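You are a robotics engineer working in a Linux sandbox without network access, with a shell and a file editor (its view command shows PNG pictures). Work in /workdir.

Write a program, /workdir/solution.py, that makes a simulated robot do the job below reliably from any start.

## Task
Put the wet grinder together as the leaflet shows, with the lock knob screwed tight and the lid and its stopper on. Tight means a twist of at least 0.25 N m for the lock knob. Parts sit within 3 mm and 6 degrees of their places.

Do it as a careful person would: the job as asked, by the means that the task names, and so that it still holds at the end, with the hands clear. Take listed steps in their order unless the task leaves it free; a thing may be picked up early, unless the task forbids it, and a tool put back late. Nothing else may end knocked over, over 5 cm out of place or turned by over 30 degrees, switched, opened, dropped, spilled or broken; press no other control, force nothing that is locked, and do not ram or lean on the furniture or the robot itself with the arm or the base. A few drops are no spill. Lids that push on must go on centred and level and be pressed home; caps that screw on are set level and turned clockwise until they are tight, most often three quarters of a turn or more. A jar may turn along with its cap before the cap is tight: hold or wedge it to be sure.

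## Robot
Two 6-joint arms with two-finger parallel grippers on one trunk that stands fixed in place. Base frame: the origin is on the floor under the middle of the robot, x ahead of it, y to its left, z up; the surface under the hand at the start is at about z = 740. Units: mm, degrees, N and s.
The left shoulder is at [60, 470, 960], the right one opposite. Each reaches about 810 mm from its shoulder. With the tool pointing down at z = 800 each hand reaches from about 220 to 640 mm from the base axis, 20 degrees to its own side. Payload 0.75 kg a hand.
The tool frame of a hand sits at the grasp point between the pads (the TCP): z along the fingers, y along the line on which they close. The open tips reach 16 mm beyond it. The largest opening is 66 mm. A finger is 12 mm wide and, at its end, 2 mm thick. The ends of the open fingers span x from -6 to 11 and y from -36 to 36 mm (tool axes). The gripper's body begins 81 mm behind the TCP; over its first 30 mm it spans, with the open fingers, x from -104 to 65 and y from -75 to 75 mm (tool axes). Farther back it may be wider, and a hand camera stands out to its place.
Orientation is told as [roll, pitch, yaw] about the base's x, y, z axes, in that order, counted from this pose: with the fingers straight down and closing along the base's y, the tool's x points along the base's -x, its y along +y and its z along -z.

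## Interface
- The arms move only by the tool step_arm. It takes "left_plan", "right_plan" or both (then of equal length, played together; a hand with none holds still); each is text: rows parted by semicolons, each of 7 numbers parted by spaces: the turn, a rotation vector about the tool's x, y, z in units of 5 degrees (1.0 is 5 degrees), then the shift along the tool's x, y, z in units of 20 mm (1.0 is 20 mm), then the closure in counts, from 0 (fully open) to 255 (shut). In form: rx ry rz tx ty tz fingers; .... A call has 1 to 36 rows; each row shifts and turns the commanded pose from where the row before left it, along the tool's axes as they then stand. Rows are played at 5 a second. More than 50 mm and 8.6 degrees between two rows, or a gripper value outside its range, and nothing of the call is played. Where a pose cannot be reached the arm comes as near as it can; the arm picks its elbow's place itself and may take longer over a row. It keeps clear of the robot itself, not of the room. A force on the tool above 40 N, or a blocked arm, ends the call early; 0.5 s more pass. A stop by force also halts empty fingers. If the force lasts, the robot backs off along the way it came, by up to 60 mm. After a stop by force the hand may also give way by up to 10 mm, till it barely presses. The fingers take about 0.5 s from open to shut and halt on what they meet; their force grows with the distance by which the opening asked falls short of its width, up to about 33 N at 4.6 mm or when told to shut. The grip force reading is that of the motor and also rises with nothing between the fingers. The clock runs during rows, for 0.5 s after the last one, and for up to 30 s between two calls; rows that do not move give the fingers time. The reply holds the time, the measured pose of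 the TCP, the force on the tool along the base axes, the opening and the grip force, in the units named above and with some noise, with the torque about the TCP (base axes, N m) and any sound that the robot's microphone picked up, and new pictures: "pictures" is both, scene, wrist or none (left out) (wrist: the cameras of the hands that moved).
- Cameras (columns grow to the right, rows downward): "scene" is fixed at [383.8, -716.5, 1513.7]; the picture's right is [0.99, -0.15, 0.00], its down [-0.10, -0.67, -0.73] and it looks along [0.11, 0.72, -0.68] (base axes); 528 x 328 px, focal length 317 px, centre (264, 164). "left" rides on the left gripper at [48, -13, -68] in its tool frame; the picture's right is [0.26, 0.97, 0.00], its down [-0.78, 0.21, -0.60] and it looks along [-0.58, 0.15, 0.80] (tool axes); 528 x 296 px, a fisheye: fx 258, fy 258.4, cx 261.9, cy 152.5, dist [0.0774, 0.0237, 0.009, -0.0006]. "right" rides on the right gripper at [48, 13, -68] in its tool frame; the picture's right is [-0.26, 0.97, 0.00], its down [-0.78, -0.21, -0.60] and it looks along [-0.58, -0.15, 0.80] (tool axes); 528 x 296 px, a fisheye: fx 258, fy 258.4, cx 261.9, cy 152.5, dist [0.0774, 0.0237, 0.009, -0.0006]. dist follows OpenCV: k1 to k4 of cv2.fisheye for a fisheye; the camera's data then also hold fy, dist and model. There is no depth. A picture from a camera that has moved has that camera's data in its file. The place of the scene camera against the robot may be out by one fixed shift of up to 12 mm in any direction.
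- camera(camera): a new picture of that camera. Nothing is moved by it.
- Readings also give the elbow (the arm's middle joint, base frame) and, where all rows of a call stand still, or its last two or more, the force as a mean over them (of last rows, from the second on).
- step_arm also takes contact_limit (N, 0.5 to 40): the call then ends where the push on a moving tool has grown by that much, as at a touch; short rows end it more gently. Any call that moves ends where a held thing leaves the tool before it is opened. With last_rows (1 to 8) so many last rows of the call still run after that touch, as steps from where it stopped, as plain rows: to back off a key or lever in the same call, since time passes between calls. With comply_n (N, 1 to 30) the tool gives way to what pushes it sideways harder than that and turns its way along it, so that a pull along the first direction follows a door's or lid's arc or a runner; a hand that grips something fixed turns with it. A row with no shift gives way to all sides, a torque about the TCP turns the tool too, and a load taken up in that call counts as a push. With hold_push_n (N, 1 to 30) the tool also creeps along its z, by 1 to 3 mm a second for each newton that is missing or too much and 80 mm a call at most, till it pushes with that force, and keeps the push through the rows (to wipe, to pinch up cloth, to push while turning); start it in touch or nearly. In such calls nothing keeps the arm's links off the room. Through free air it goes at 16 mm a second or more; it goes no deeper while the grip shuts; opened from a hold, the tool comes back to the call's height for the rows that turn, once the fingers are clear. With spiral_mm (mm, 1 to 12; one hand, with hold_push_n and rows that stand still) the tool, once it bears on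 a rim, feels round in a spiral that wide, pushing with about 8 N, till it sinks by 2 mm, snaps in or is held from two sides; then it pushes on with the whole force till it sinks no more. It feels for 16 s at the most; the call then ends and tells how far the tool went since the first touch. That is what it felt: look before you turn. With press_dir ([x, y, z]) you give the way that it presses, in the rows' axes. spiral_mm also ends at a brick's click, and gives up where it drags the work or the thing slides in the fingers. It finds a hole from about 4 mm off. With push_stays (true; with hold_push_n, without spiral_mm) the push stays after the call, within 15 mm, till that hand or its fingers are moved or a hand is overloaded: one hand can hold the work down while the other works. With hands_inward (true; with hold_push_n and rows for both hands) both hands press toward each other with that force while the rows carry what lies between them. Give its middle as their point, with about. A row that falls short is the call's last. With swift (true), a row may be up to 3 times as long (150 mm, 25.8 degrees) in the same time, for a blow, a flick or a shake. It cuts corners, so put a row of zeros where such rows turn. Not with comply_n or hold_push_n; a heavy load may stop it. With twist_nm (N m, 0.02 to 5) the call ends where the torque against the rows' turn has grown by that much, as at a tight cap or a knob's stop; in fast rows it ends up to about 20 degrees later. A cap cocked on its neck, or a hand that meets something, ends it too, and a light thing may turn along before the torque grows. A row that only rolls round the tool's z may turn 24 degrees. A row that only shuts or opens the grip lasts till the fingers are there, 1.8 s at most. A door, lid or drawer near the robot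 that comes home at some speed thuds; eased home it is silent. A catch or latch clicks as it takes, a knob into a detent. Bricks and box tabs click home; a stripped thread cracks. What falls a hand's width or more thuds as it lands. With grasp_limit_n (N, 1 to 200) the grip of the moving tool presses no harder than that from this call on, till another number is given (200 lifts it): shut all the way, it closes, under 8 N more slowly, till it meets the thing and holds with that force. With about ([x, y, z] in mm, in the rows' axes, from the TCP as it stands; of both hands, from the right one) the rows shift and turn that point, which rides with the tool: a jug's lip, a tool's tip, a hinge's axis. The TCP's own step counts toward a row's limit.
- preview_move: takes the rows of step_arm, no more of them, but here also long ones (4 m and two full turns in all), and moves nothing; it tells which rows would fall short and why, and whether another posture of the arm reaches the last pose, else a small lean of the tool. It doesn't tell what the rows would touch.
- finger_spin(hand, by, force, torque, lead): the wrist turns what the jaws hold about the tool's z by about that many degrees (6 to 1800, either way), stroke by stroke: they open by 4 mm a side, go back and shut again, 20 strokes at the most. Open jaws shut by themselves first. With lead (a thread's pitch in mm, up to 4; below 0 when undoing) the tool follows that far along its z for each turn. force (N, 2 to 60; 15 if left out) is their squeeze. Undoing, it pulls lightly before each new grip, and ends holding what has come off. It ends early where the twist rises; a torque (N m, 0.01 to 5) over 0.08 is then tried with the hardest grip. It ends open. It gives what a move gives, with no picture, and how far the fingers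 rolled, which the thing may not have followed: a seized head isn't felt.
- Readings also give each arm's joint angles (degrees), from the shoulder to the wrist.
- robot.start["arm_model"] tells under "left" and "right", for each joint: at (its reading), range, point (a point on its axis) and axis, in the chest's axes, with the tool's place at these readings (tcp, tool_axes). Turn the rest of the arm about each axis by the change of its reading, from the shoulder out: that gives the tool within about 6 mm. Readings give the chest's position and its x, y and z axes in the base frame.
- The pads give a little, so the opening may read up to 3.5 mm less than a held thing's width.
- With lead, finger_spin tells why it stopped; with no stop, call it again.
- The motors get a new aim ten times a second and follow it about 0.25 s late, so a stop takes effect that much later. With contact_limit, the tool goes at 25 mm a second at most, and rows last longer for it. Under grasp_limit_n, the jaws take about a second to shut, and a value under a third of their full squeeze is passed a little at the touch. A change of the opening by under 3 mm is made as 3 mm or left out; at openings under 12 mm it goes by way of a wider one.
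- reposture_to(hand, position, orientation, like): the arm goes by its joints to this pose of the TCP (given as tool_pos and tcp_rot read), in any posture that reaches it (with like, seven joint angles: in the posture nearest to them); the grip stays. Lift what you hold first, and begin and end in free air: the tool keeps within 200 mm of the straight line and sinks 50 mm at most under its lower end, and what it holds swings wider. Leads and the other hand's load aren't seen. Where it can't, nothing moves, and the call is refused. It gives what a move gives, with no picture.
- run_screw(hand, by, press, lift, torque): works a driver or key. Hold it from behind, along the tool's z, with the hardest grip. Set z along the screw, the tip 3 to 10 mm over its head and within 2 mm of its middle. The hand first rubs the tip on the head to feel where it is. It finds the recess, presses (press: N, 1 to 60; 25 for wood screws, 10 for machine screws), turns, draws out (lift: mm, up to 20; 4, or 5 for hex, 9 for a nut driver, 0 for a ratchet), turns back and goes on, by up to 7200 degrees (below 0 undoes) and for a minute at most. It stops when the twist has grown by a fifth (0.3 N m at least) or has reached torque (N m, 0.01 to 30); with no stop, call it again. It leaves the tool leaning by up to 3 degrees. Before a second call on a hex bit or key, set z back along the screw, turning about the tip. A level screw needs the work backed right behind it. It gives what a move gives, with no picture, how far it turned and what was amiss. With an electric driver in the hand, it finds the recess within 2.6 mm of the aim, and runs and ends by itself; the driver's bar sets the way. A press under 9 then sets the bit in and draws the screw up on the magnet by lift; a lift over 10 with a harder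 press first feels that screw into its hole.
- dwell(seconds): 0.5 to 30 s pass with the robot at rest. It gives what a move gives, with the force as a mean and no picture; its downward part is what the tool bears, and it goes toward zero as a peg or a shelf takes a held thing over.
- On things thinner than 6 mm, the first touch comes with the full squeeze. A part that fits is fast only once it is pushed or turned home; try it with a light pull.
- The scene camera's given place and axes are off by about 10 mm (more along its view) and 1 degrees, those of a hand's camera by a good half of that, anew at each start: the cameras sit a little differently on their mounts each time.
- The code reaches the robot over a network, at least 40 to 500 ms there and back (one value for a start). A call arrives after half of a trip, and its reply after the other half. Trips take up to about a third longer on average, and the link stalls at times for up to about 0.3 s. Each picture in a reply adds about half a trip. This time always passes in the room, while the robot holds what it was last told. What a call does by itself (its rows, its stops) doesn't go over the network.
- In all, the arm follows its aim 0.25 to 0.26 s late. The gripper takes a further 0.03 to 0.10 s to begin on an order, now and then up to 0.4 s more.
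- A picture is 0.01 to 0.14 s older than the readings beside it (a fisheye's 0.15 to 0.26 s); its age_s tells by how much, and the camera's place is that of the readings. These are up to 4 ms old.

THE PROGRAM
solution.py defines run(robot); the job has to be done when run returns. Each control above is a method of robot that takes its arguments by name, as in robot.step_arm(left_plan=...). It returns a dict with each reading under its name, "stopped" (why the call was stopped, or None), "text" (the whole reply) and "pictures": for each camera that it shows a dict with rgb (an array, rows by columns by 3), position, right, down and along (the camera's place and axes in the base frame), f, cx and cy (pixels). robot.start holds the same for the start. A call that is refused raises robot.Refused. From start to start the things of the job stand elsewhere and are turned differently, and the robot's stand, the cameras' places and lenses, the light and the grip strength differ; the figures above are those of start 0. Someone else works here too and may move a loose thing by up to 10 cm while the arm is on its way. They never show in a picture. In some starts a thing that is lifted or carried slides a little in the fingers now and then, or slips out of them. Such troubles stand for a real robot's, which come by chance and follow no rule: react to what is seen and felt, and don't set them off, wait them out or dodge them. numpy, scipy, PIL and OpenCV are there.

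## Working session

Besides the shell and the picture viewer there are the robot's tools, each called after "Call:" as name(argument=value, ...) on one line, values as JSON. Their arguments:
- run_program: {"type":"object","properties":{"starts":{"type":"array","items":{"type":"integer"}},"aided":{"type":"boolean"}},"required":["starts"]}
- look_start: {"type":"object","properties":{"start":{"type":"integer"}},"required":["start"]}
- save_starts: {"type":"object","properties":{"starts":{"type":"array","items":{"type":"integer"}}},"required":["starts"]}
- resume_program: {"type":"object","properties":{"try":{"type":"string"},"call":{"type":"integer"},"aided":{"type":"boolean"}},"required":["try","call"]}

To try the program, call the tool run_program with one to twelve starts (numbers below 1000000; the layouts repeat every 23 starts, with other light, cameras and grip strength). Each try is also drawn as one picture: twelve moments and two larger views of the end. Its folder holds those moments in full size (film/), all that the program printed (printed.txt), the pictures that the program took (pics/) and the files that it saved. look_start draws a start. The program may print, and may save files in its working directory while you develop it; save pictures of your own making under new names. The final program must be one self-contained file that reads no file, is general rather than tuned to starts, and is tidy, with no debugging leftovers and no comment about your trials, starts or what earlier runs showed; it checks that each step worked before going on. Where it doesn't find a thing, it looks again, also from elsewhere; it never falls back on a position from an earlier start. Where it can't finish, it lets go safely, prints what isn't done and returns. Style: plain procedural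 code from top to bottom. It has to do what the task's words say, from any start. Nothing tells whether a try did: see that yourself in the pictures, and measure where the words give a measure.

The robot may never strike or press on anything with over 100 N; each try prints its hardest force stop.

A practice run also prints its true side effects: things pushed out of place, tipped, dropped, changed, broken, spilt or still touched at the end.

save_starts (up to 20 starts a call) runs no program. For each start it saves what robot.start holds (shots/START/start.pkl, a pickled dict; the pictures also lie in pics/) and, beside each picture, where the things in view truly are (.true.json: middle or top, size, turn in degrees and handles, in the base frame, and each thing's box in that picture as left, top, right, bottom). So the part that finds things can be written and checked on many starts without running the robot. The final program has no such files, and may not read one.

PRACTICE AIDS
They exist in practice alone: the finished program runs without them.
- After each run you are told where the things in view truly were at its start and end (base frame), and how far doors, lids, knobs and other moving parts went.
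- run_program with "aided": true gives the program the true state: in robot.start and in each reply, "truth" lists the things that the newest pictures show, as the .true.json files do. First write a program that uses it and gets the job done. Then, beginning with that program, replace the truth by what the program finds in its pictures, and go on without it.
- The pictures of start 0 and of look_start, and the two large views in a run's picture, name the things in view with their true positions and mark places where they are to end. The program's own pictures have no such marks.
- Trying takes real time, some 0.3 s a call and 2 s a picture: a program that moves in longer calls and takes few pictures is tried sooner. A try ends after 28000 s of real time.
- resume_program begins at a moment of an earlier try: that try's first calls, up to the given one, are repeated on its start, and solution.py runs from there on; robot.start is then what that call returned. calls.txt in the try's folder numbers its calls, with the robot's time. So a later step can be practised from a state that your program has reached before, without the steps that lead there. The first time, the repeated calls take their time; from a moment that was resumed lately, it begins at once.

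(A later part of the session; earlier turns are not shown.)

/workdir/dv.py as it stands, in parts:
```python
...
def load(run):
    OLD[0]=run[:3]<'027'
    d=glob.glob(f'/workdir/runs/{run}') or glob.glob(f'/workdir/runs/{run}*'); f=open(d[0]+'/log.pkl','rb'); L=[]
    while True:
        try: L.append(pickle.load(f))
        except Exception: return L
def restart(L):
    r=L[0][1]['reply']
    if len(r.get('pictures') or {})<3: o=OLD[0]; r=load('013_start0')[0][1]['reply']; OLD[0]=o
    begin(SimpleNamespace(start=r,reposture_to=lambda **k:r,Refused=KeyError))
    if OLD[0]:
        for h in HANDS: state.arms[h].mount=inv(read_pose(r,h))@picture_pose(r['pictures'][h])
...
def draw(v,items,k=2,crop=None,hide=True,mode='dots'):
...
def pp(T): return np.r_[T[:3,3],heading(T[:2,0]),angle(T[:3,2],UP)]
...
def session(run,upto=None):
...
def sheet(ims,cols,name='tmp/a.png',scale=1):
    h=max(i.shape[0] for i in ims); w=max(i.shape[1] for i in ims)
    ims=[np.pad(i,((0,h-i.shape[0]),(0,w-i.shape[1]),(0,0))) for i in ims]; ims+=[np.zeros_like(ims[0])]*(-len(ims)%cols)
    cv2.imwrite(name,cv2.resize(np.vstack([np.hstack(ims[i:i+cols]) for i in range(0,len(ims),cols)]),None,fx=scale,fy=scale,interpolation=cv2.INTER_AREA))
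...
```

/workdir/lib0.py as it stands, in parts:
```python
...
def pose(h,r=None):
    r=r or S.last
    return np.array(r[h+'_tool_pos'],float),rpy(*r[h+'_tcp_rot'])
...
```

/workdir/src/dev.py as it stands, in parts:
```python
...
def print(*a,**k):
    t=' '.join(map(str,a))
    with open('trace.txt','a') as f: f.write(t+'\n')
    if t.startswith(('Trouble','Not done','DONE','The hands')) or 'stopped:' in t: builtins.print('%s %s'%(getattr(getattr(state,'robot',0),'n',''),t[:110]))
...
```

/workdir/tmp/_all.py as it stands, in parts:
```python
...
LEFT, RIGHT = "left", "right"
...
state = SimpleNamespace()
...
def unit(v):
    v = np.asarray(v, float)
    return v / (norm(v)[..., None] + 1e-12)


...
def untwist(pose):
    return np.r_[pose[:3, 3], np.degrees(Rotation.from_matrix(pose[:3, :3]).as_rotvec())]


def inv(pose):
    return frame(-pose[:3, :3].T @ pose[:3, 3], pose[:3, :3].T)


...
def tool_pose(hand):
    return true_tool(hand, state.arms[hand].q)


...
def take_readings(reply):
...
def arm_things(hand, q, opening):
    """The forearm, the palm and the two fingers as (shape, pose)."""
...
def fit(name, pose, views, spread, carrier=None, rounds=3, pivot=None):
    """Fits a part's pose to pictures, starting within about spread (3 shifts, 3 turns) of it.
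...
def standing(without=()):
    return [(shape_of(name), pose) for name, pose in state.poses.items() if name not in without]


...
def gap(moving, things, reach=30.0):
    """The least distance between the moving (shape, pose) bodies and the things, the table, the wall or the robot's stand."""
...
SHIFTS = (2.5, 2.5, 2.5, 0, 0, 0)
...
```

```bash
cd /workdir && sed -n '/holder fetch/,$p' runs/043_start206/trace.txt | cut -c1-170 | grep -v "in fitted" | head -150; echo; grep -E "tighten|roll_wrist" runs/043_start306/trace.txt | tail -8;  grep -H "tighten" runs/043_*/trace.txt
```

```text
== holder fetch 335: call 335 t 660 cpu 210 wall 1236
== holder fetch 349: call 349 t 678 cpu 211 wall 1268
   [349] plan_drag [-4.09  4.39 -0.  ] from [399.9 104.6 738.7  75.4   0. ]
   [355] fit holder in confirm by l: 0.45 d [-1.   0.7 -0.5 -0.  -0.1  0. ]
   [357] fit holder in confirm by l: 0.42 d [ 0.4 -0.1 -0.2 -0.  -0.1  0.1]
   [366] close_on left holder opening 27.4
== holder held: call 368 t 707 cpu 212 wall 1300
   [379] fit holder in misplacement by r: 0.24 d [ 0.3 -1.8  0.8  0.  -0.  -0. ]
   [379] fit post in misplacement by r: 0.49 d [ 0.4  0.7  0.6 -0.  -0.   0. ]
   [379] fit holder in misplacement by r: 0.25 d [ 1.   1.  -0.7 -0.   0.  -0. ]
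   [379] fit post in misplacement by r: 0.49 d [ 0.9  0.1  0.6 -0.  -0.   0. ]
   [379] fit holder in misplacement by l: 0.50 d [-0.5 -0.   0.4 -0.  -0.   0. ]
   [379] fit post in misplacement by l: 0.41 d [-0.9  1.3 -0.3 -0.  -0.   0. ]
   [379] misplacement [-0.19 -1.27  0.05]
== holder lined up: call 379 t 727 cpu 216 wall 1341
   [391] descend short 0.0 push -1.3
   [396] descend short 0.0 push -1.3
   [396] descend short 0.0 push -1.3
   [406] descend short 0.0 push -0.9
   [411] descend short 0.0 push -2.4
   [426] descend short 0.0 push -3.3
   [430] descend short 4.4 push 5.6
   [435] fit holder in check_seat by l: 0.53 d [-0.  -0.1 -3.8 -0.  -0.3  0.2]
== holder on: call 435 t 780 cpu 217 wall 1433
   [441] fit roller 1 in confirm by r: 0.59 d [-0.1 -0.1  0.3  0.1 -0.   0.1]
   [443] fit roller 1 in confirm by r: 0.60 d [ 0.1 -0.  -0.4  0.1 -0.  -0.1]
   [453] close_on right roller 1 opening 49.7
== roller 1 fetch 455: call 455 t 808 cpu 219 wall 1470
   [462] fit roller 1 in hand_over by l: 0.43 d [-1.1 -0.   2.8 -0.1  0.2  0.6]
   [464] fit roller 1 in hand_over by l: 0.44 d [-0.4  0.2  1.3  0.   0.2  0.2]
   [467] close_on left roller 1 opening 49.7
== roller 1 held: call 475 t 840 cpu 219 wall 1533
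   [488] fit roller 1 in misplacement by r: 0.18 d [ 0.8 -0.   0.9 -0.   0.   0. ]
   [488] fit holder in misplacement by r: 0.25 d [ 1.1  0.1  0.3  0.   0.  -0. ]
   [488] fit roller 1 in misplacement by r: 0.18 d [ 0.1  0.   0.1 -0.   0.  -0. ]
   [488] fit holder in misplacement by r: 0.36 d [ 0.2 -0.6 -0.3 -0.  -0.   0. ]
   [488] fit roller 1 in misplacement by l: 0.35 d [-0.2 -0.   0.1 -0.   0.  -0. ]
   [488] fit holder in misplacement by l: 0.54 d [-0.1  0.1  1.  -0.  -0.   0. ]
   [488] misplacement [-0.15 -0.09 -0.82]
== roller 1 lined up: call 488 t 866 cpu 223 wall 1588
   [488] descend short 0.0 push -2.6
   [499] descend short 0.0 push -4.6
   [508] descend short 0.0 push -2.3
   [513] fit roller 1 in check_seat by l: 0.17 d [ -0.8   0.1 -12.3   0.   -0.    0.9]
== roller 1 on: call 513 t 892 cpu 224 wall 1641
   [519] fit roller 2 in confirm by r: 0.58 d [ 0.   0.2 -0.2 -0.1  0.  -0.4]
   [521] fit roller 2 in confirm by r: 0.57 d [ 0.1 -0.2 -0.2 -0.1  0.   0.1]
   [528] close_on right roller 2 opening 49.7
== roller 2 fetch 530: call 530 t 916 cpu 225 wall 1681
   [537] fit roller 2 in hand_over by l: 0.30 d [-1.4 -1.6 -0.1  0.2  0.3  0.4]
   [539] fit roller 2 in hand_over by l: 0.31 d [-0.5  0.1  0.2 -0.1 -0.1  0.2]
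   [542] close_on left roller 2 opening 49.7
== roller 2 held: call 550 t 949 cpu 226 wall 1744
   [563] fit roller 2 in misplacement by r: 0.22 d [ 2.1 -0.1  0.9  0.  -0.  -0. ]
   [563] fit holder in misplacement by r: 0.28 d [ 0.5 -0.   1.  -0.  -0.   0. ]
   [563] fit roller 2 in misplacement by r: 0.35 d [ 0.4 -0.4 -0.3  0.  -0.  -0. ]
   [563] fit holder in misplacement by r: 0.49 d [-0.2 -0.1  0.7 -0.  -0.   0. ]
   [563] fit roller 2 in misplacement by l: 0.40 d [-0.1  0.   0.1 -0.   0.   0. ]
   [563] fit holder in misplacement by l: 0.45 d [-1.  -0.4  0.5 -0.  -0.   0. ]
   [563] misplacement [ 1.31  0.33 -0.82]
== roller 2 lined up: call 563 t 979 cpu 230 wall 1805
   [564] descend short 0.0 push 0.0
   [571] descend short 0.0 push 0.2
   [578] descend short 0.0 push -1.4
   [583] fit roller 2 in check_seat by l: 0.18 d [-1.8  0.2 -4.6  0.  -0.   0.4]
== roller 2 on: call 583 t 1000 cpu 231 wall 1846
   [589] fit wiper 1 in confirm by r: 0.32 d [-0.8  0.5  0.1  0.  -0.   0.1]
   [591] fit wiper 1 in confirm by r: 0.41 d [ 0.3  0.1  0.  -0.1 -0.   0.1]
   [599] close_on right wiper 1 opening 3.8
== wiper 1 fetch 601: call 601 t 1028 cpu 232 wall 1884
   [608] fit wiper 1 in hand_over by l: 0.52 d [-0.5 -0.2  0.3  0.3 -0.1  0.1]
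   [610] fit wiper 1 in hand_over by l: 0.46 d [-0.2  0.4  1.   0.1 -0.1  0.1]
   [615] close_on left wiper 1 opening 3.8
== wiper 1 held: call 623 t 1062 cpu 232 wall 1943
   [636] fit wiper 1 in misplacement by r: 0.37 d [-4.3  0.2  0.5  0.  -0.  -0. ]
   [636] fit holder in misplacement by r: 0.28 d [-0.1 -0.4  1.3  0.  -0.   0. ]
   [636] fit wiper 1 in misplacement by r: 0.63 d [ 0.5  0.2  0.5 -0.  -0.   0. ]
   [636] fit holder in misplacement by r: 0.41 d [-0.1 -0.2  0.3  0.  -0.  -0. ]
   [636] fit wiper 1 in misplacement by l: 0.83 d [-0.  -0.   0.1  0.  -0.  -0. ]
   [636] fit holder in misplacement by l: 0.25 d [-1.1 -1.  -0.2 -0.   0.   0. ]
   [636] misplacement [-2.72 -1.06  1.32]
== wiper 1 lined up: call 636 t 1087 cpu 236 wall 1988
   [637] descend short 0.0 push -4.0
   [640] descend short 9.1 push 4.2
   [642] descend short 9.0 push 6.6
   [651] descend short 8.8 push 4.4
   [663] descend short 8.4 push 5.3
   [674] descend short 0.0 push -2.1
   [688] descend short 8.9 push 7.8
   [689] descend short 8.9 push 11.7
Trouble: the wiper 1 stays 5 mm too high.
== trouble 689: call 689 t 1136 cpu 237 wall 2124
   [709] fit wiper 1 in misplacement by r: 0.35 d [-4.7  0.2  0.1  0.  -0.  -0. ]
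   [709] fit holder in misplacement by r: 0.30 d [ 0.8 -0.6  1.3  0.  -0.  -0. ]
   [709] fit wiper 1 in misplacement by r: 0.66 d [ 0.4 -0.1  0.7 -0.  -0.  -0. ]
   [709] fit holder in misplacement by r: 0.35 d [ 0.6  0.   1.3 -0.  -0.  -0. ]
   [709] fit wiper 1 in misplacement by l: 0.84 d [-0.1 -0.   0.1  0.  -0.  -0. ]
   [709] fit holder in misplacement by l: 0.30 d [-0.1 -0.1  0.1  0.  -0.  -0. ]
   [709] misplacement [-4.01 -1.62  1.13]
== wiper 1 lined up: call 709 t 1168 cpu 241 wall 2193
   [711] descend short 0.0 push -0.9
   [714] descend short 8.9 push 5.9
   [719] descend short 8.6 push 4.3
   [730] descend short 8.3 push 4.8
   [743] descend short 8.5 push 7.3
   [755] descend short 6.7 push 9.5
   [765] descend short 6.6 push 8.6
   [774] descend short 6.8 push 6.6
   [779] descend short 7.2 push 7.3
   [790] descend short 7.0 push 7.9
   [801] descend short 6.8 push 6.8
   [814] descend short 6.9 push 5.2
   [820] descend short 6.4 push 5.6
   [830] descend short 6.7 push 8.5
   [842] descend short 6.9 push 8.5
Trouble: the wiper 1 does not go into its place.
== trouble 842: call 842 t 1289 cpu 242 wall 2527
   [861] fit wiper 1 in misplacement by r: 0.32 d [-4.2 -0.8 -1.7  0.  -0.  -0. ]
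   [861] fit holder in misplacement by r: 0.30 d [ 1.3 -1.2  0.8  0.  -0.   0. ]
   [861] fit wiper 1 in misplacement by r: 0.56 d [ 0.5  0.   0.  -0.  -0.   0. ]
   [861] fit holder in misplacement by r: 0.38 d [ 0.7 -0.2  1.   0.  -0.  -0. ]
   [861] fit wiper 1 in misplacement by l: 0.80 d [-0.2  0.   0.2  0.  -0.  -0. ]
   [861] fit holder in misplacement by l: 0.26 d [ 0.8 -0.4  0.3  0.  -0.   0. ]
   [861] misplacement [-3.77 -1.27 -0.1 ]
== wiper 1 lined up: call 861 t 1320 cpu 247 wall 2598
   [863] descend short 0.0 push 0.3
   [872] descend short 7.1 push 8.2
   [875] descend short 7.1 push 5.0
   [879] descend short 7.1 push 6.8
   [887] descend short 7.2 push 3.9
   [897] descend short 0.0 push 1.3
   [911] descend short 11.1 push 10.4
   [917] descend short 11.0 push 7.5
Trouble: the wiper 1 stays 7 mm too high.
== trouble 917: call 917 t 1372 cpu 247 wall 2739
   [937] fit wiper 1 in misplacement by r: 0.32 d [-4.3 -0.2 -0.   0.  -0.  -0. ]
   [937] fit holder in misplacement by r: 0.29 d [ 1.3 -0.3  1.4 -0.  -0.  -0. ]
   [937] fit wiper 1 in misplacement by r: 0.69 d [ 0.4  0.5 -0.7 -0.  -0.   0. ]
   [937] fit holder in misplacement by r: 0.35 d [ 0.1  0.6  1.5  0.  -0.  -0. ]
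   [937] fit wiper 1 in misplacement by l: 0.80 d [ 0.4 -0.2  0.5 -0.   0.  -0. ]
   [937] fit holder in misplacement by l: 0.34 d [-0.1 -0.1  0.   0.  -0.   0. ]
   [937] misplacement [-4.61 -1.53  0.12]
== wiper 1 lined up: call 937 t 1405 cpu 251 wall 2812
   [937] descend short 0.0 push -2.7
   [945] descend short 8.8 push 1.7
   [949] descend short 8.6 push 5.8
   [963] descend short 8.5 push 7.9
   [972] descend short 7.9 push 2.0
   [975] descend short 8.0 push 4.3
   [981] descend short 6.1 push 5.7

   [861] roll_wrist None q6 -139 push -0.4 torque 0.12
   [871] roll_wrist None q6 -139 push 5.2 torque 0.13
   [879] roll_wrist None q6 -140 push -2.3 torque 0.15
   [889] roll_wrist None q6 -139 push -5.9 torque 0.14
   [901] roll_wrist None q6 -139 push -2.6 torque 0.16
   [909] roll_wrist None q6 -140 push -2.9 torque 0.11
   [918] roll_wrist None q6 -139 push -3.0 torque 0.37
   [928] tighten True torque 0.50
runs/043_start300/trace.txt:   [1029] tighten True torque 0.60
runs/043_start301/trace.txt:   [899] tighten True torque 0.57
runs/043_start302/trace.txt:   [891] tighten True torque 0.56
runs/043_start303/trace.txt:   [940] tighten True torque 0.62
runs/043_start304/trace.txt:   [896] tighten True torque 0.64
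runs/043_start305/trace.txt:   [951] tighten True torque 0.58
runs/043_start306/trace.txt:   [928] tighten True torque 0.50
runs/043_start307/trace.txt:   [1087] tighten True torque 0.64
runs/043_start308/trace.txt:   [950] tighten True torque 0.58
runs/043_start309/trace.txt:   [924] tighten True torque 0.64
runs/043_start310/trace.txt:   [948] tighten True torque 0.56
```

View /workdir/runs/043_start206/film.png

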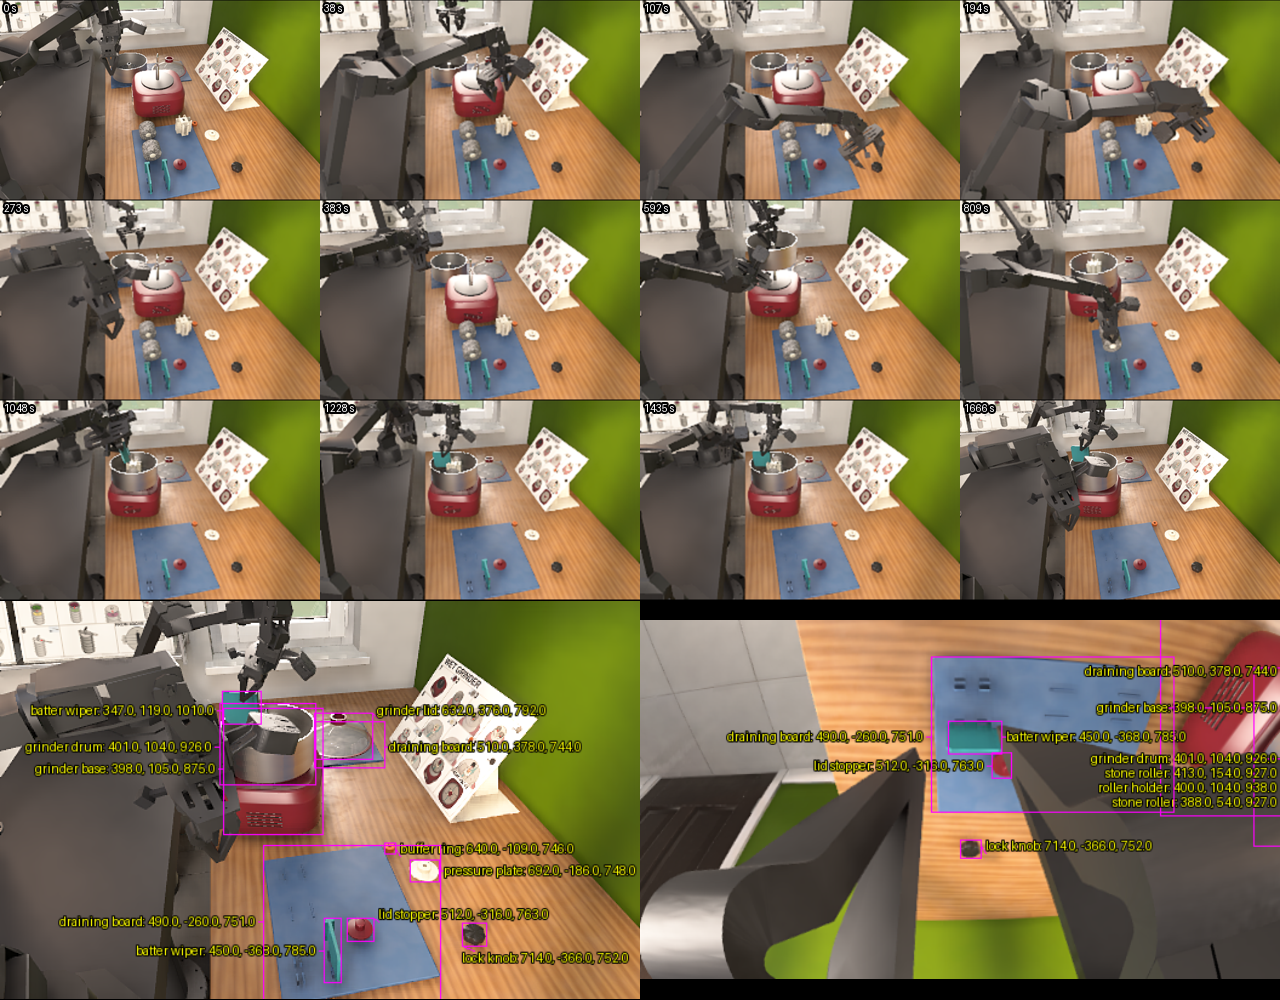

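```bash
cd /workdir && cat > /tmp/a.py <<'E'
exec(open('/workdir/dv.py').read())
L,V=session('043_start206','wiper 1 lined up')
ck=[k for n,k in L if n=='checkpoint' and k['tag']=='wiper 1 lined up'][0]
vars(state).update(ck['state'])
W=[v for v in V if v.n<=ck['n']][-3:]
part=tool_pose(LEFT)@state.held[LEFT][1]
print(pp(part),pp(state.poses['holder']))
ims=[]
for v in W:
    seen,s=fit('wiper 1',part,[v],SHIFTS); g,gs=fit('holder',state.poses['holder'],[v],SHIFTS)
    print(v.n,v.hand,v.pose[:3,3],unit(part[:3,3]-v.pose[:3,3]),(seen-part)[:3,3],s,(g-state.poses['holder'])[:3,3],gs)
    ims.append(draw(v,[('wiper 1',part),('holder',state.poses['holder'])],k=3,crop=(520,480)))
for v in W:
    seen,s=fit('wiper 1',part,[v],SHIFTS); g,gs=fit('holder',state.poses['holder'],[v],SHIFTS)
    ims.append(draw(v,[('wiper 1',seen),('holder',g)],k=3,crop=(520,480)))
sheet(ims,3)
E
OMP_NUM_THREADS=1 python3 /tmp/a.py; sed -n '/wiper 1 lined up: call 937/,$p' runs/043_start206/trace.txt | tail -42| cut -c1-150; grep -n -A6 '"wiper"' src/25_shapes.py
```

```text
[380.58 109.95 954.71 165.36   0.55] [ 399.93  104.64  905.67 -104.6     0.02]
632 right [ 404.35  -94.9  1034.91] [-0.11  0.93 -0.36] [-4.34  0.21  0.52] 0.36900877925703574 [-0.05 -0.44  1.33] 0.2787831137769829
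635 right [ 197.26   31.26 1162.89] [ 0.64  0.27 -0.72] [0.54 0.22 0.53] 0.634984521549738 [-0.08 -0.16  0.3 ] 0.4074644153325974
636 left [ 319.21  107.01 1103.01] [ 0.38  0.02 -0.92] [-0.02 -0.03  0.09] 0.8263071621514312 [-1.06 -1.01 -0.2 ] 0.24728464257831612
   [1088] fit wiper 1 in fitted by l: 0.64 d [-0.8 -0.1  0.2  0.  -0.6 -0.2]
   [1088] fit wiper 1 in fitted by rrl: 0.56 d [-1.3  0.3  0.5  0.1 -3.7  0.2]
   [1088] fit wiper 1 in fitted by rrl: 0.59 d [-2.2  0.2  0.7  0.2 -5.3 -0.1]
   [1088] fit wiper 1 in misplacement by r: 0.54 d [ 1.8  0.3  0.6 -0.  -0.   0. ]
   [1088] fit holder in misplacement by r: 0.27 d [ 1.5 -0.7  0.9  0.  -0.  -0. ]
   [1088] fit wiper 1 in misplacement by r: 0.70 d [ 0.2  0.   0.1 -0.  -0.   0. ]
   [1088] fit holder in misplacement by r: 0.41 d [ 0.1 -0.1  0.9 -0.  -0.  -0. ]
   [1088] fit wiper 1 in misplacement by l: 0.79 d [-0.  -0.1  0.3  0.   0.  -0. ]
   [1088] fit holder in misplacement by l: 0.18 d [ 0.1 -0.7  0.  -0.  -0.   0. ]
   [1088] misplacement [ 0.21  0.32 -0.39]
== wiper 1 lined up: call 1088 t 1558 cpu 257 wall 3185
   [1089] descend short 0.0 push -2.9
   [1097] descend short 0.0 push -3.6
   [1111] descend short 9.6 push 5.8
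   [1114] descend short 9.6 push 11.2
Trouble: the wiper 1 stays 6 mm too high.
== trouble 1114: call 1114 t 1584 cpu 258 wall 3247
Trouble: no free way for the left arm.
== trouble 1122: call 1122 t 1597 cpu 258 wall 3274
Trouble: no free way for the left arm.
== trouble 1128: call 1128 t 1603 cpu 258 wall 3284
Trouble: no free way for the left arm.
== trouble 1134: call 1134 t 1609 cpu 258 wall 3295
Trouble: no free way for the left arm.
== trouble 1139: call 1139 t 1615 cpu 258 wall 3302
Trouble: no free way for the left arm.
Not done: wiper 1, wiper 2, plate, ring, knob, lid, stopper.
== trouble 1144: call 1144 t 1620 cpu 258 wall 3310
Trouble: no place to put the wiper 1 down.
== trouble 1148: call 1148 t 1625 cpu 259 wall 3318
== trouble 1152: call 1152 t 1631 cpu 259 wall 3327
Trouble: no place to put the wiper 1 down.
== trouble 1156: call 1156 t 1635 cpu 259 wall 3334
== trouble 1160: call 1160 t 1641 cpu 259 wall 3342
Trouble: no place to put the wiper 1 down.
== trouble 1164: call 1164 t 1646 cpu 260 wall 3352
== trouble 1168: call 1168 t 1651 cpu 260 wall 3361
Trouble: no place to put the wiper 1 down.
== trouble 1172: call 1172 t 1656 cpu 261 wall 3369
== trouble 1176: call 1176 t 1662 cpu 261 wall 3376
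Trouble: no place to put the wiper 1 down.
The hands could not be cleared.
159:        "wiper": make_shape([prism("teal", blade, -2.5, 2.5), prism("teal", rectangle(0, 7.6, 22, 74), -8.7, 8.7)], 3, rx(-90)),
160-        "plate": make_shape([turned("cream", (4.3, 0), (30.8, 0), (30.8, 4), (14, 5.5), (14, 16), (4.3, 16))], 3),
161-        "ring": make_shape([turned("orange", (4.3, 0), (11.9, 0), (11.9, 12), (4.3, 12))], 2),
162-        "knob": make_shape([prism("black", circle(18.5 + 1.05 * np.cos(6 * turns) + 0.15 * np.cos(12 * turns)), 9.5, 22.3),
163-                            turned("black", (4, 0), (10, 0), (10, 11), (4, 11)), turned("black", (0, 21), (17, 21), (17, 24), (0, 24))], 2),
164-        "lid": make_shape([turned("red", (99.5, 7.5), (107.5, 7.5), (107.5, 10.7), (99.5, 10.7)),
165-                           turned("clear", (0, 0), (99, 0), (99, 50), (90, 60), (23, 70), (0, 70)),
```

View /workdir/tmp/a.png

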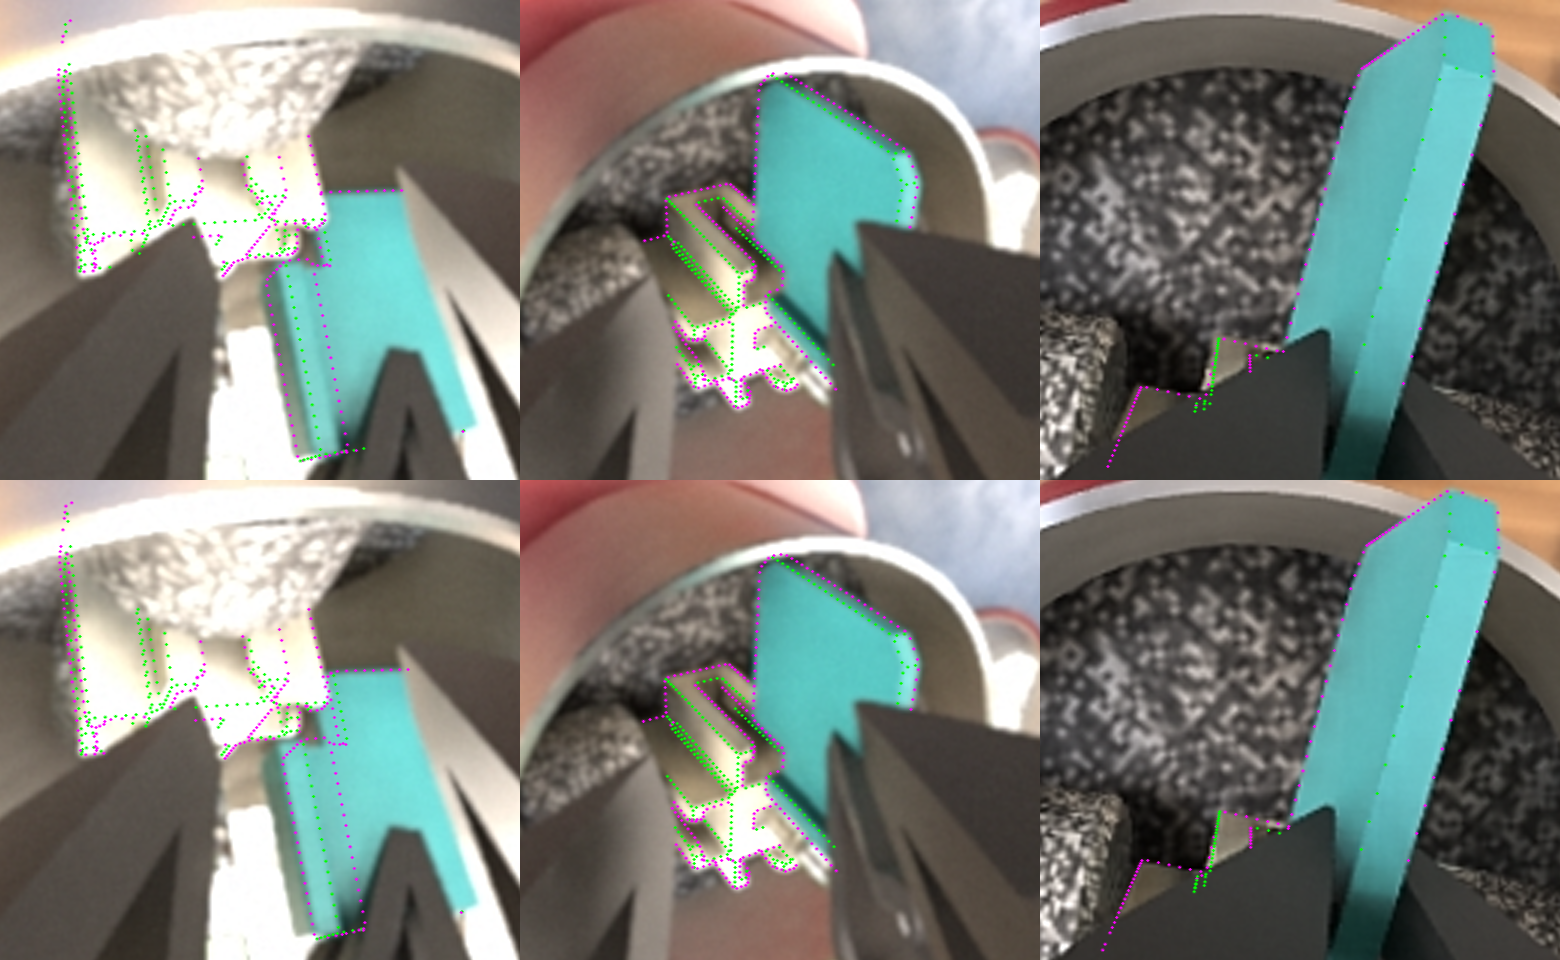

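```bash
cd /workdir && cat > /tmp/a.py <<'E'
exec(open('/workdir/dv.py').read())
L=load('043_start206'); restart(L)
for n,k in L:
    if n=='checkpoint' and (k['tag'].startswith('trouble') or k['tag'].startswith('wiper 1')) and k['n']<1130:
        vars(state).update(k['state'])
        if LEFT not in state.held: continue
        seat=state.poses['base']@state.seat
        T=tool_pose(LEFT); part=T@state.held[LEFT][1]
        d=untwist(inv(seat)@part)
        g=state.held[LEFT][1]
        bodies=arm_things(LEFT,state.arms[LEFT].q,state.arms[LEFT].opening)
        print(k['tag'],k['n'],'part in seat',d.round(1),'tool in part',inv(g)[:3,3].round(1),inv(g)[:3,2].round(2),'gaps',[round(gap([b],standing()),1) for b in bodies],'F',state.arms[LEFT].force,'open',state.arms[LEFT].opening)
for n,k in L:
    if n=='step_arm' and (676<=k['n']<=693 or 1100<=k['n']<=1118):
        take_readings(k['reply']); part=tool_pose(LEFT)@g
        print(k['n'],untwist(inv(seat)@part).round(1),state.arms[LEFT].force,state.arms[LEFT].torque)
E
OMP_NUM_THREADS=1 python3 /tmp/a.py; for f in runs/04[23]_*/trace.txt; do echo -n "$f: "; grep -B2 -E "fit wiper . in check_seat" $f | grep -E "descend|check_seat" | sed -E 's/.*descend short ([0-9.]+).*/\1/; s/.*check_seat by l: ([0-9.]+) d \[ *([-0-9.]+) +([-0-9.]+) +([-0-9.]+).*/(\1 z\4)/' | tr '\n' ' '; grep -A1 -E "fit holder in misplacement by l" $f | grep " misplacement \[" | tail -2 | sed 's/.*misplacement//' | tr '\n' ' '; echo; done
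```

```text
wiper 1 held 623 part in seat [-32.7 134.8 151.8  33.2   0.   86.9] tool in part [29.8  0.3 64.7] [ 0.25 -0.   -0.97] gaps [np.float64(30.0), np.float64(30.0), np.float64(30.0), np.float64(30.0)] F [ 0.8 -0.4 -0.9] open 3.8
wiper 1 lined up 636 part in seat [ 2.  -0.3 61.  -0.3 -0.5 -0. ] tool in part [28.1  0.5 62.7] [ 0.26 -0.01 -0.97] gaps [np.float64(30.0), np.float64(30.0), np.float64(30.0), np.float64(30.0)] F [ 0.4 -2.1  0.5] open 3.8
trouble 689 689 part in seat [ 0.5 -0.7  3.6 -0.4  0.1 -0.3] tool in part [28.1  0.5 62.7] [ 0.26 -0.01 -0.97] gaps [np.float64(30.0), np.float64(17.2), np.float64(3.0), np.float64(3.2)] F [ 0.3 -2.1 14.7] open 3.8
wiper 1 lined up 709 part in seat [-0.6  0.7 59.9  0.3 -0.5  0.1] tool in part [28.   0.4 62.5] [ 0.27 -0.01 -0.96] gaps [np.float64(30.0), np.float64(30.0), np.float64(30.0), np.float64(30.0)] F [-0.9  1.3  0. ] open 3.8
trouble 842 842 part in seat [-6.6 -0.6 51.8 -1.8  0.6 -0.1] tool in part [28.   0.4 62.5] [ 0.27 -0.01 -0.96] gaps [np.float64(30.0), np.float64(30.0), np.float64(24.7), np.float64(25.1)] F [ 2.5 -3.8 11.5] open 3.8
wiper 1 lined up 861 part in seat [-2.9 -0.2 64.  -0.4  1.6 -0.3] tool in part [27.7  0.4 62. ] [ 0.31 -0.   -0.95] gaps [np.float64(30.0), np.float64(30.0), np.float64(30.0), np.float64(30.0)] F [ 4.2 -4.7  0.8] open 3.8
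trouble 917 917 part in seat [-0.7 -0.7  7.1 -0.5  0.3 -0.2] tool in part [27.7  0.4 62. ] [ 0.31 -0.   -0.95] gaps [np.float64(30.0), np.float64(17.6), np.float64(2.9), np.float64(2.5)] F [-11.3  11.   10.5] open 3.8
wiper 1 lined up 937 part in seat [-1.7  1.7 56.1 -0.   0.1  0.3] tool in part [27.2  0.3 66. ] [ 0.33 -0.   -0.94] gaps [np.float64(30.0), np.float64(30.0), np.float64(30.0), np.float64(30.0)] F [-0.4 -0.5  0.3] open 3.8
trouble 1069 1069 part in seat [-6.6 -0.7 51.6 -0.2  0.2 -0.1] tool in part [27.2  0.3 66. ] [ 0.33 -0.   -0.94] gaps [np.float64(30.0), np.float64(30.0), np.float64(24.9), np.float64(24.9)] F [ 1.2 -1.9 11.5] open 3.8
wiper 1 lined up 1088 part in seat [-4.3  0.6 61.9 -0.   3.9  0.3] tool in part [26.4  0.6 66.3] [ 0.41 -0.01 -0.91] gaps [np.float64(30.0), np.float64(30.0), np.float64(30.0), np.float64(30.0)] F [-1.2  1.9 -0.7] open 3.8
trouble 1114 1114 part in seat [ 0.4  1.5  6.  -0.2  0.2 -0.3] tool in part [26.4  0.6 66.3] [ 0.41 -0.01 -0.91] gaps [np.float64(30.0), np.float64(18.1), np.float64(1.5), np.float64(3.5)] F [ 2.9 -3.2 14.2] open 3.8
trouble 1122 1122 part in seat [-0.7  1.2 75.5 -0.1  0.4 -0.4] tool in part [26.4  0.6 66.3] [ 0.41 -0.01 -0.91] gaps [np.float64(30.0), np.float64(30.0), np.float64(30.0), np.float64(30.0)] F [ 6.  -7.5  3.6] open 3.8
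trouble 1128 1128 part in seat [-0.3  0.8 76.1 -0.3  0.1 -0.5] tool in part [26.4  0.6 66.3] [ 0.41 -0.01 -0.91] gaps [np.float64(30.0), np.float64(30.0), np.float64(30.0), np.float64(30.0)] F [ 4.4 -5.   1.8] open 3.8
676 [-8.  -0.8 39.  -0.9  8.8 -0.1] [  7.7 -10.3   2.9] [0.1  0.07 0.11]
677 [-8.  -0.6 37.  -0.7  8.8 -0.3] [  5.4 -10.8   2.3] [0.19 0.09 0.08]
678 [-8.1 -1.1 33.4 -0.6  8.7 -0.5] [  6.3 -10.6   2.7] [0.13 0.14 0.11]
679 [-8.2 -1.1 29.3 -0.6  9.2 -0.4] [ 5.6 -7.5  0.4] [-0.05  0.14 -0.09]
680 [-8.5 -1.1 25.7 -0.6  9.2 -0.1] [ 5.9 -8.5  1.9] [ 0.06  0.13 -0.12]
681 [-8.2 -1.  23.1 -0.6  9.3  0.1] [ 4.2 -5.5  2. ] [ 0.05  0.25 -0.06]
682 [-8.5 -1.  19.6 -0.6  9.4 -0. ] [ 3.6 -6.5  2.4] [0.07 0.21 0.12]
683 [-8.6 -0.9 17.2 -0.6  9.5 -0.3] [ 2.5 -6.5  2. ] [0.09 0.18 0.09]
684 [-8.9 -1.1 15.3 -0.5  9.6 -0.4] [ 2.8 -4.9  2.3] [0.11 0.15 0.12]
685 [-9.1 -1.  10.4 -0.5  9.7 -0.3] [ 4.9 -9.4  2.1] [0.05 0.08 0.  ]
686 [-8.6 -0.7  9.4  0.   9.4  0. ] [-1.7 -2.2  4.1] [0.13 0.06 0.09]
687 [-8.  -1.1  5.6 -0.4  9.3 -0.3] [ 0.1 -2.4  8.8] [0.03 0.05 0.08]
688 [-7.9 -0.9  5.2 -0.5  9.3 -0.3] [-0.4 -0.7 10.8] [-0.05  0.07 -0.04]
689 [-8.4 -0.8  5.3 -0.3  9.7 -0.2] [ 0.3 -2.1 14.7] [ 0.24 -0.15  0.12]
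691 [-8.5 -0.8  5.3 -0.4  9.8 -0.2] [-0.8 -2.2 13.2] [ 0.24 -0.16  0.14]
693 [-8.1 -0.8  5.5 -0.3  9.7 -0.2] [ 1.2 -1.6  0. ] [0.01 0.08 0.05]
1100 [-0.1  1.1 37.5 -0.2 -0.2  0. ] [-0.2 -0.8  3.7] [0.12 0.14 0.05]
1101 [ 0.1  1.  33.7 -0.3 -0.3 -0.3] [ 0.6 -2.2  3.4] [0.06 0.11 0.1 ]
1102 [ 0.2  0.7 29.2 -0.5 -0.4 -0.2] [ 1.8 -2.5  2.8] [0.04 0.1  0.02]
1103 [-0.1  0.5 24.3 -0.7 -0.4 -0. ] [ 2.8 -3.   2.9] [0.09 0.08 0.08]
1104 [ 0.4  0.7 21.1 -0.7 -0.4 -0. ] [ 1.3 -0.8  2.1] [0.08 0.07 0.04]
1105 [ 0.2  1.  17.3 -0.8 -0.4 -0.1] [-0.4 -0.7  1.7] [-0.03  0.    0.12]
1106 [ 0.1  0.8 15.8 -0.9 -0.3 -0.1] [ 1.  -1.2  2.6] [0.07 0.06 0.11]
1107 [ 0.3  0.5 11.8 -1.  -0.3 -0.2] [ 1.4 -1.8  2.9] [0.06 0.07 0.09]
1108 [ 0.1  0.5  9.6 -1.  -0.3 -0.1] [ 0.8 -0.7  2.8] [0.08 0.06 0.12]
1109 [ 0.1  0.6  7.2 -1.  -0.3 -0.1] [ 1.3 -1.5  3.1] [0.06 0.06 0.1 ]
1110 [ 0.8  0.7  6.  -1.  -0.3 -0.2] [ 7.2 -6.9 10.3] [ 0.16 -0.02  0.11]
1111 [ 0.9  0.6  6.  -1.  -0.3 -0.2] [ 0.4 -1.7  8.8] [ 0.05 -0.04  0.17]
1112 [ 0.8  0.6  5.9 -1.  -0.3 -0.3] [-0.5  0.3 10. ] [ 0.15 -0.04  0.17]
1113 [ 0.3  0.6  5.9 -1.   0.1 -0.4] [ 3.6 -3.7 12.8] [0.14 0.04 0.2 ]
1114 [ 0.4  1.5  6.  -0.2  0.2 -0.3] [ 2.9 -3.2 14.2] [ 0.32 -0.11  0.15]
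1116 [ 0.5  1.5  6.  -0.2  0.2 -0.3] [ 2.6 -4.  12.6] [ 0.29 -0.15  0.14]
1118 [ 0.5  1.4  6.2 -0.2  0.2 -0.3] [0.2 0.  0. ] [0.03 0.03 0.01]
runs/042_start105/trace.txt: 0.0 2.8 (0.49 z-5.) 0.0 3.3 (0.49 z-5.3)  [-0.1  -0.1   0.12]  [-0.25  0.66 -0.  ] 
runs/042_start144/trace.txt: 0.0 6.9 (0.49 z-4.7) 0.0 3.6 (0.51 z-4.4)  [ 1.48 -0.69  0.48]  [-0.07  0.29 -0.03] 
runs/042_start200/trace.txt: 0.0 3.7 (0.44 z-5.2) 0.0 2.4 (0.44 z-5.7)  [-0.02 -0.79  0.31]  [ 0.72  0.36 -0.71] 
runs/042_start201/trace.txt: 0.7 2.9 (0.49 z-5.6) 0.0 3.8 (0.55 z-5.)  [ 0.64  1.42 -1.44]  [-0.38  0.75 -0.15] 
runs/042_start202/trace.txt: 0.0 4.5 (0.46 z-5.5) 0.0 3.4 (0.62 z-5.1)  [0.45 0.19 0.15]  [-0.29 -0.31  0.47] 
runs/042_start203/trace.txt: 0.0 1.9 (0.49 z-5.7) 0.0 4.8 (0.59 z-5.3)  [ 0.09  0.11 -0.39]  [-0.74  0.54  0.44] 
runs/042_start204/trace.txt: 0.0 2.5 (0.51 z-5.) 0.0 3.3 (0.69 z-5.1)  [-0.22  1.36 -0.55]  [-0.79  1.72 -0.61] 
runs/042_start205/trace.txt: 0.0 4.2 (0.47 z-4.) 0.0 3.9 (0.45 z-2.7)  [-0.14 -0.11 -0.89]  [-0.96  0.76  0.07] 
runs/042_start206/trace.txt: 0.0 2.6 (0.57 z-5.1) 0.0 2.7 (0.65 z-5.2)  [-0.53  0.24 -0.18]  [-0.91  1.02 -0.56] 
runs/042_start208/trace.txt: 0.0 3.8 (0.50 z-4.6) 0.0 3.8 (0.65 z0.1)  [ 0.36 -0.03 -0.26]  [-0.52  0.82 -0.31] 
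runs/042_start95/trace.txt: 0.0 6.6 (0.58 z-5.3) 0.0 2.6 (0.71 z-5.)  [ 0.13 -0.04  0.09]  [-0.15  0.62 -0.9 ] 
runs/042_start96/trace.txt: 0.0 2.2 (0.47 z-5.) 0.0 2.3 (0.59 z-4.9)  [ 0.83  0.57 -0.68]  [-0.81  0.24 -1.71] 
runs/043_start206/trace.txt:  [-4.61 -1.53  0.12]  [ 0.21  0.32 -0.39] 
runs/043_start300/trace.txt: 0.0 4.0 (0.44 z-5.5) 0.0 1.9 (0.41 z-5.4)  [-4.01 -1.59  0.35]  [ 0.11  0.98 -1.62] 
runs/043_start301/trace.txt: 0.0 2.2 (0.48 z-4.7) 0.0 2.7 (0.64 z-4.7)  [ 0.57  0.59 -0.79]  [ 0.89  1.18 -0.88] 
runs/043_start302/trace.txt: 0.0 2.8 (0.49 z-4.5) 0.0 3.1 (0.64 z-4.1)  [ 0.61  0.33 -0.1 ]  [ 0.05  0.9  -0.35] 
runs/043_start303/trace.txt: 0.0 3.3 (0.54 z-4.5) 0.0 3.4 (0.71 z-4.5)  [ 1.28 -0.99 -0.05]  [-0.36 -0.66 -0.08] 
runs/043_start304/trace.txt: 0.0 2.3 (0.49 z-4.5) 0.0 3.7 (0.48 z-4.4)  [ 0.69 -0.62 -1.9 ]  [ 0.1  -0.3  -0.22] 
runs/043_start305/trace.txt: 0.0 3.3 (0.49 z-5.8) 0.0 3.1 (0.67 z-4.9)  [ 0.57  0.6  -1.69]  [-0.22  0.45 -1.74] 
runs/043_start306/trace.txt: 0.0 0.0 (0.56 z-7.2) 0.0 3.0 (0.54 z-6.9)  [ 1.27  0.46 -1.63]  [-0.26  0.35 -1.27] 
runs/043_start307/trace.txt: 0.0 4.2 (0.35 z-3.6) 0.0 2.9 (0.40 z-4.7)  [-2.17 -1.61  0.29]  [-0.63  0.69  0.  ] 
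runs/043_start308/trace.txt: 0.0 3.8 (0.48 z-4.5) 0.0 3.6 (0.55 z-4.6)  [ 0.15  0.11 -0.37]  [-0.57  0.47 -0.08] 
runs/043_start309/trace.txt: 0.0 4.3 (0.46 z-5.5) 0.0 2.0 (0.49 z-5.3)  [ 2.33 -0.76 -0.38]  [ 1.16  0.62 -1.87] 
runs/043_start310/trace.txt: 0.0 2.7 (0.56 z-5.7) 0.0 4.0 (0.70 z-5.3)  [ 0.53  1.34 -1.14]  [ 0.07  0.34 -0.7 ] 
```

```bash
cd /workdir && sed -n 105,206p src/25_shapes.py
```

```text
    shape = SimpleNamespace(bodies=bodies, laid=laid)
    points, _, n, m = rows.transpose(1, 0, 2)
    before, after = (local_distance(shape, points + 0.9 * side * (n - m)) for side in (-1, 1))
    seam = (np.minimum(before, after) < -0.3) & (np.maximum(before, after) > 0.3) & ((n * m).sum(1) < 0.1)
    shown = (local_distance(shape, points + 1.2 * unit(n + m)) > 0.1) & ~seam
    shape.points, shape.steps, shape.normals = rows[shown, 0], rows[shown, 1], rows[shown, 2:]
    shape.colours = np.array(colours)[shown]
    shape.sharp = (shape.normals[:, 0] * shape.normals[:, 1]).sum(1) < 0.75
    shape.middle = (shape.points.min(0) + shape.points.max(0)) / 2
    shape.radius = norm(shape.points - shape.middle).max()
    farthest_first = shape.points[np.argsort(-norm(shape.points - shape.middle))]
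    shape.skin = farthest_first[np.unique((farthest_first / (1.8 * spacing)).round(), axis=0, return_index=True)[1]]
    return shape


FINGER = ((16, -2, 8.5, 0, 1.5), (-45, -19, 24, 0, 24), (-75, -28, 24, 0, 28))
FINGER_OUTLINE = ((16, -1.7, 8.4, 0, 0.1), (-36, -11.8, 20.7, -0.3, 17.8))
PALM = (((-75, -30, 8, -77, 77), (-97, -30, 8, -77, 77)), ((-97, -40, 25, -40, 40), (-215, -40, 40, -40, 40)),
        ((-95, -120, -30, -30, 30), (-137, -120, -30, -30, 30)), ((-66, 30, 65, -32, 32), (-100, 8, 65, -32, 32)))


def make_shapes():
    """The robot's hand and the grinder's parts. A part's origin is under its middle; a roller's is its stone's middle."""
    turns = np.arange(48) * np.pi / 24
    squircle = circle(100 / (np.abs(np.cos(turns)) ** 5 + np.abs(np.sin(turns)) ** 5) ** 0.2)
    channel = np.array([(16.3, -16.3), (16.3, -14.2), (31.5, -14.2), (31.5, -8.2), (27.5, -8.2), (27.5, -12.1), (16.3, -12.1),
                        (16.3, 12.1), (27.5, 12.1), (27.5, 8.2), (31.5, 8.2), (31.5, 14.2), (16.3, 14.2)])
    quarters = [rz(-90 * k)[:2, :2] for k in range(4)]
    cross = np.array([(14.2, -14.2), (31.5, -14.2), (31.5, 14.2)])
    holder = [prism("cream", np.concatenate([side @ turn for turn in quarters]), *zs) for side, zs in ((cross, (0, 9.5)), (channel, (9.5, 62)))]
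    holder += [prism("cream", rectangle(27.5, 31.5, *ys) @ turn, 9.5, 58.7) for turn in quarters for ys in ((-12, -6), (6, 12))]
    holder += [prism("any", rectangle(-6.8, 6.8, -4.5, 4.5), 45, 62.01, hollow=True), prism("any", rectangle(-14, 14, -14, 14), -0.01, 45, hollow=True)]
    blade = [(7.6, 22), (16, 22), (16, 0), (72, 0), (78, 6), (78, 68), (72, 74), (7.6, 74)]
    racks = [prism("any", rectangle(x - 2, x + 2, y - 16, y + 16), 8, 12) for x in (-92, -51) for y in (9, 114)]
    racks += [prism("any", rectangle(x - 8, x + 8, -137, -93), 8, 21) for x in (-100, -40)]
    shapes = {
        "finger": make_shape([block(FINGER, 6)], 4),
        "jaws": make_shape([block(FINGER_OUTLINE, 99, pose) for pose in finger_poses(np.eye(4), FULL_OPENING)], 1),
        "palm": make_shape([block(sections, 16) for sections in PALM], 10),
        "forearm": make_shape([block(((-30, -45, 45, -45, 45), (FOREARM + 20, -40, 40, -40, 40)), 40)], 25),
        "board": make_shape([prism("mat", rectangle(-135, 135, -165, 165), 0, 8)], 12),
        "racks": make_shape(racks, 12),
        "mat": make_shape([prism("mat", rectangle(-233, 233, -125, 125), 0, 8)], 12),
        "leaflet": make_shape([block(((0, 0, 300, -210, 210), (260, 149, 151, -210, 210)), 300)], 15),
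        "base": make_shape([sweep("red", squircle, [(21, 8), (23.3, 13), (21.5, 108), (12, 126.5), (2, 130.5), (-99, 130.5), (-99, 8)]),
                            prism("clear", 1.14 * squircle, 0, 9), turned("any", (0, 130), (78, 130), (78, 138), (0, 138))], 8),
        "post": make_shape([turned("any", (0, 138), (7.4, 138), (7.4, 212.5), (3.8, 213), (3.8, 269), (0, 269)),
                            prism("any", rectangle(-6.25, 6.25, -4, 4), 211, 228.3)], 2),
        "drum": make_shape([turned("any", (8.5, 0), (104, 0), (104, 90), (107, 94), (106, 95.5), (102.5, 95.5), (102, 17.3), (94, 17.4),
                                   (13, 17.3), (13, 74.5), (8.5, 74.5))], 6),
        "holder": make_shape(holder, 3),
        "roller": make_shape([turned("stone", (0, -25), (31, -25), (33.7, -22), (33.7, 22), (31, 25), (0, 25)),
                              turned("any", (0, 24), (5, 24), (5, 34.5), (8.6, 34.5), (8.6, 41.3), (0, 41.3)),
                              turned("cream", (0, -26.5), (11, -26.5), (11, -24), (0, -24))], 3, ry(-90)),
        "wiper": make_shape([prism("teal", blade, -2.5, 2.5), prism("teal", rectangle(0, 7.6, 22, 74), -8.7, 8.7)], 3, rx(-90)),
        "plate": make_shape([turned("cream", (4.3, 0), (30.8, 0), (30.8, 4), (14, 5.5), (14, 16), (4.3, 16))], 3),
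        "ring": make_shape([turned("orange", (4.3, 0), (11.9, 0), (11.9, 12), (4.3, 12))], 2),
        "knob": make_shape([prism("black", circle(18.5 + 1.05 * np.cos(6 * turns) + 0.15 * np.cos(12 * turns)), 9.5, 22.3),
                            turned("black", (4, 0), (10, 0), (10, 11), (4, 11)), turned("black", (0, 21), (17, 21), (17, 24), (0, 24))], 2),
        "lid": make_shape([turned("red", (99.5, 7.5), (107.5, 7.5), (107.5, 10.7), (99.5, 10.7)),
                           turned("clear", (0, 0), (99, 0), (99, 50), (90, 60), (23, 70), (0, 70)),
                           turned("red", (19.5, 69.5), (24.2, 69.5), (24.2, 88), (19.5, 88))], 6),
        "stopper": make_shape([turned("red", (0, 0), (18, 0), (19, 11), (24, 11), (24, 13.5), (9, 15), (9, 29), (0, 29))], 3),
    }
    shapes["jaws"].sharp[:] = shapes["knob"].sharp[:] = False
    return shapes


def kind_of(name):
    return name.split()[0]


def shape_of(name):
    return state.shapes[kind_of(name)]


MIRROR = np.diag([1.0, -1.0, 1.0, 1.0])


def finger_poses(tool, opening):
    return [tool @ side @ shift(y=opening / 2) for side in (np.eye(4), MIRROR)]


def arm_things(hand, q, opening):
    """The forearm, the palm and the two fingers as (shape, pose)."""
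    arm = state.arms[hand]
    fore, tool = (arm.stand @ link for link in links(hand, q + arm.errors[:6])[1:])
    tool = tool @ arm.jaws
    return ([(state.shapes["forearm"], fore), (state.shapes["palm"], tool)]
            + [(state.shapes["finger"], pose) for pose in finger_poses(tool, opening)])


def distance(things, points, reach=30.0):
    """Distance from each point to the nearest of the (shape, pose) things; beyond reach it is only a bound."""
    result = np.full(len(points), reach)
    for shape, pose in things:
        near = np.flatnonzero(norm(points - apply(pose, shape.middle)) < shape.radius + reach)
        if len(near):
            result[near] = np.minimum(result[near], local_distance(shape, apply(inv(pose), points[near])))
    return result
```

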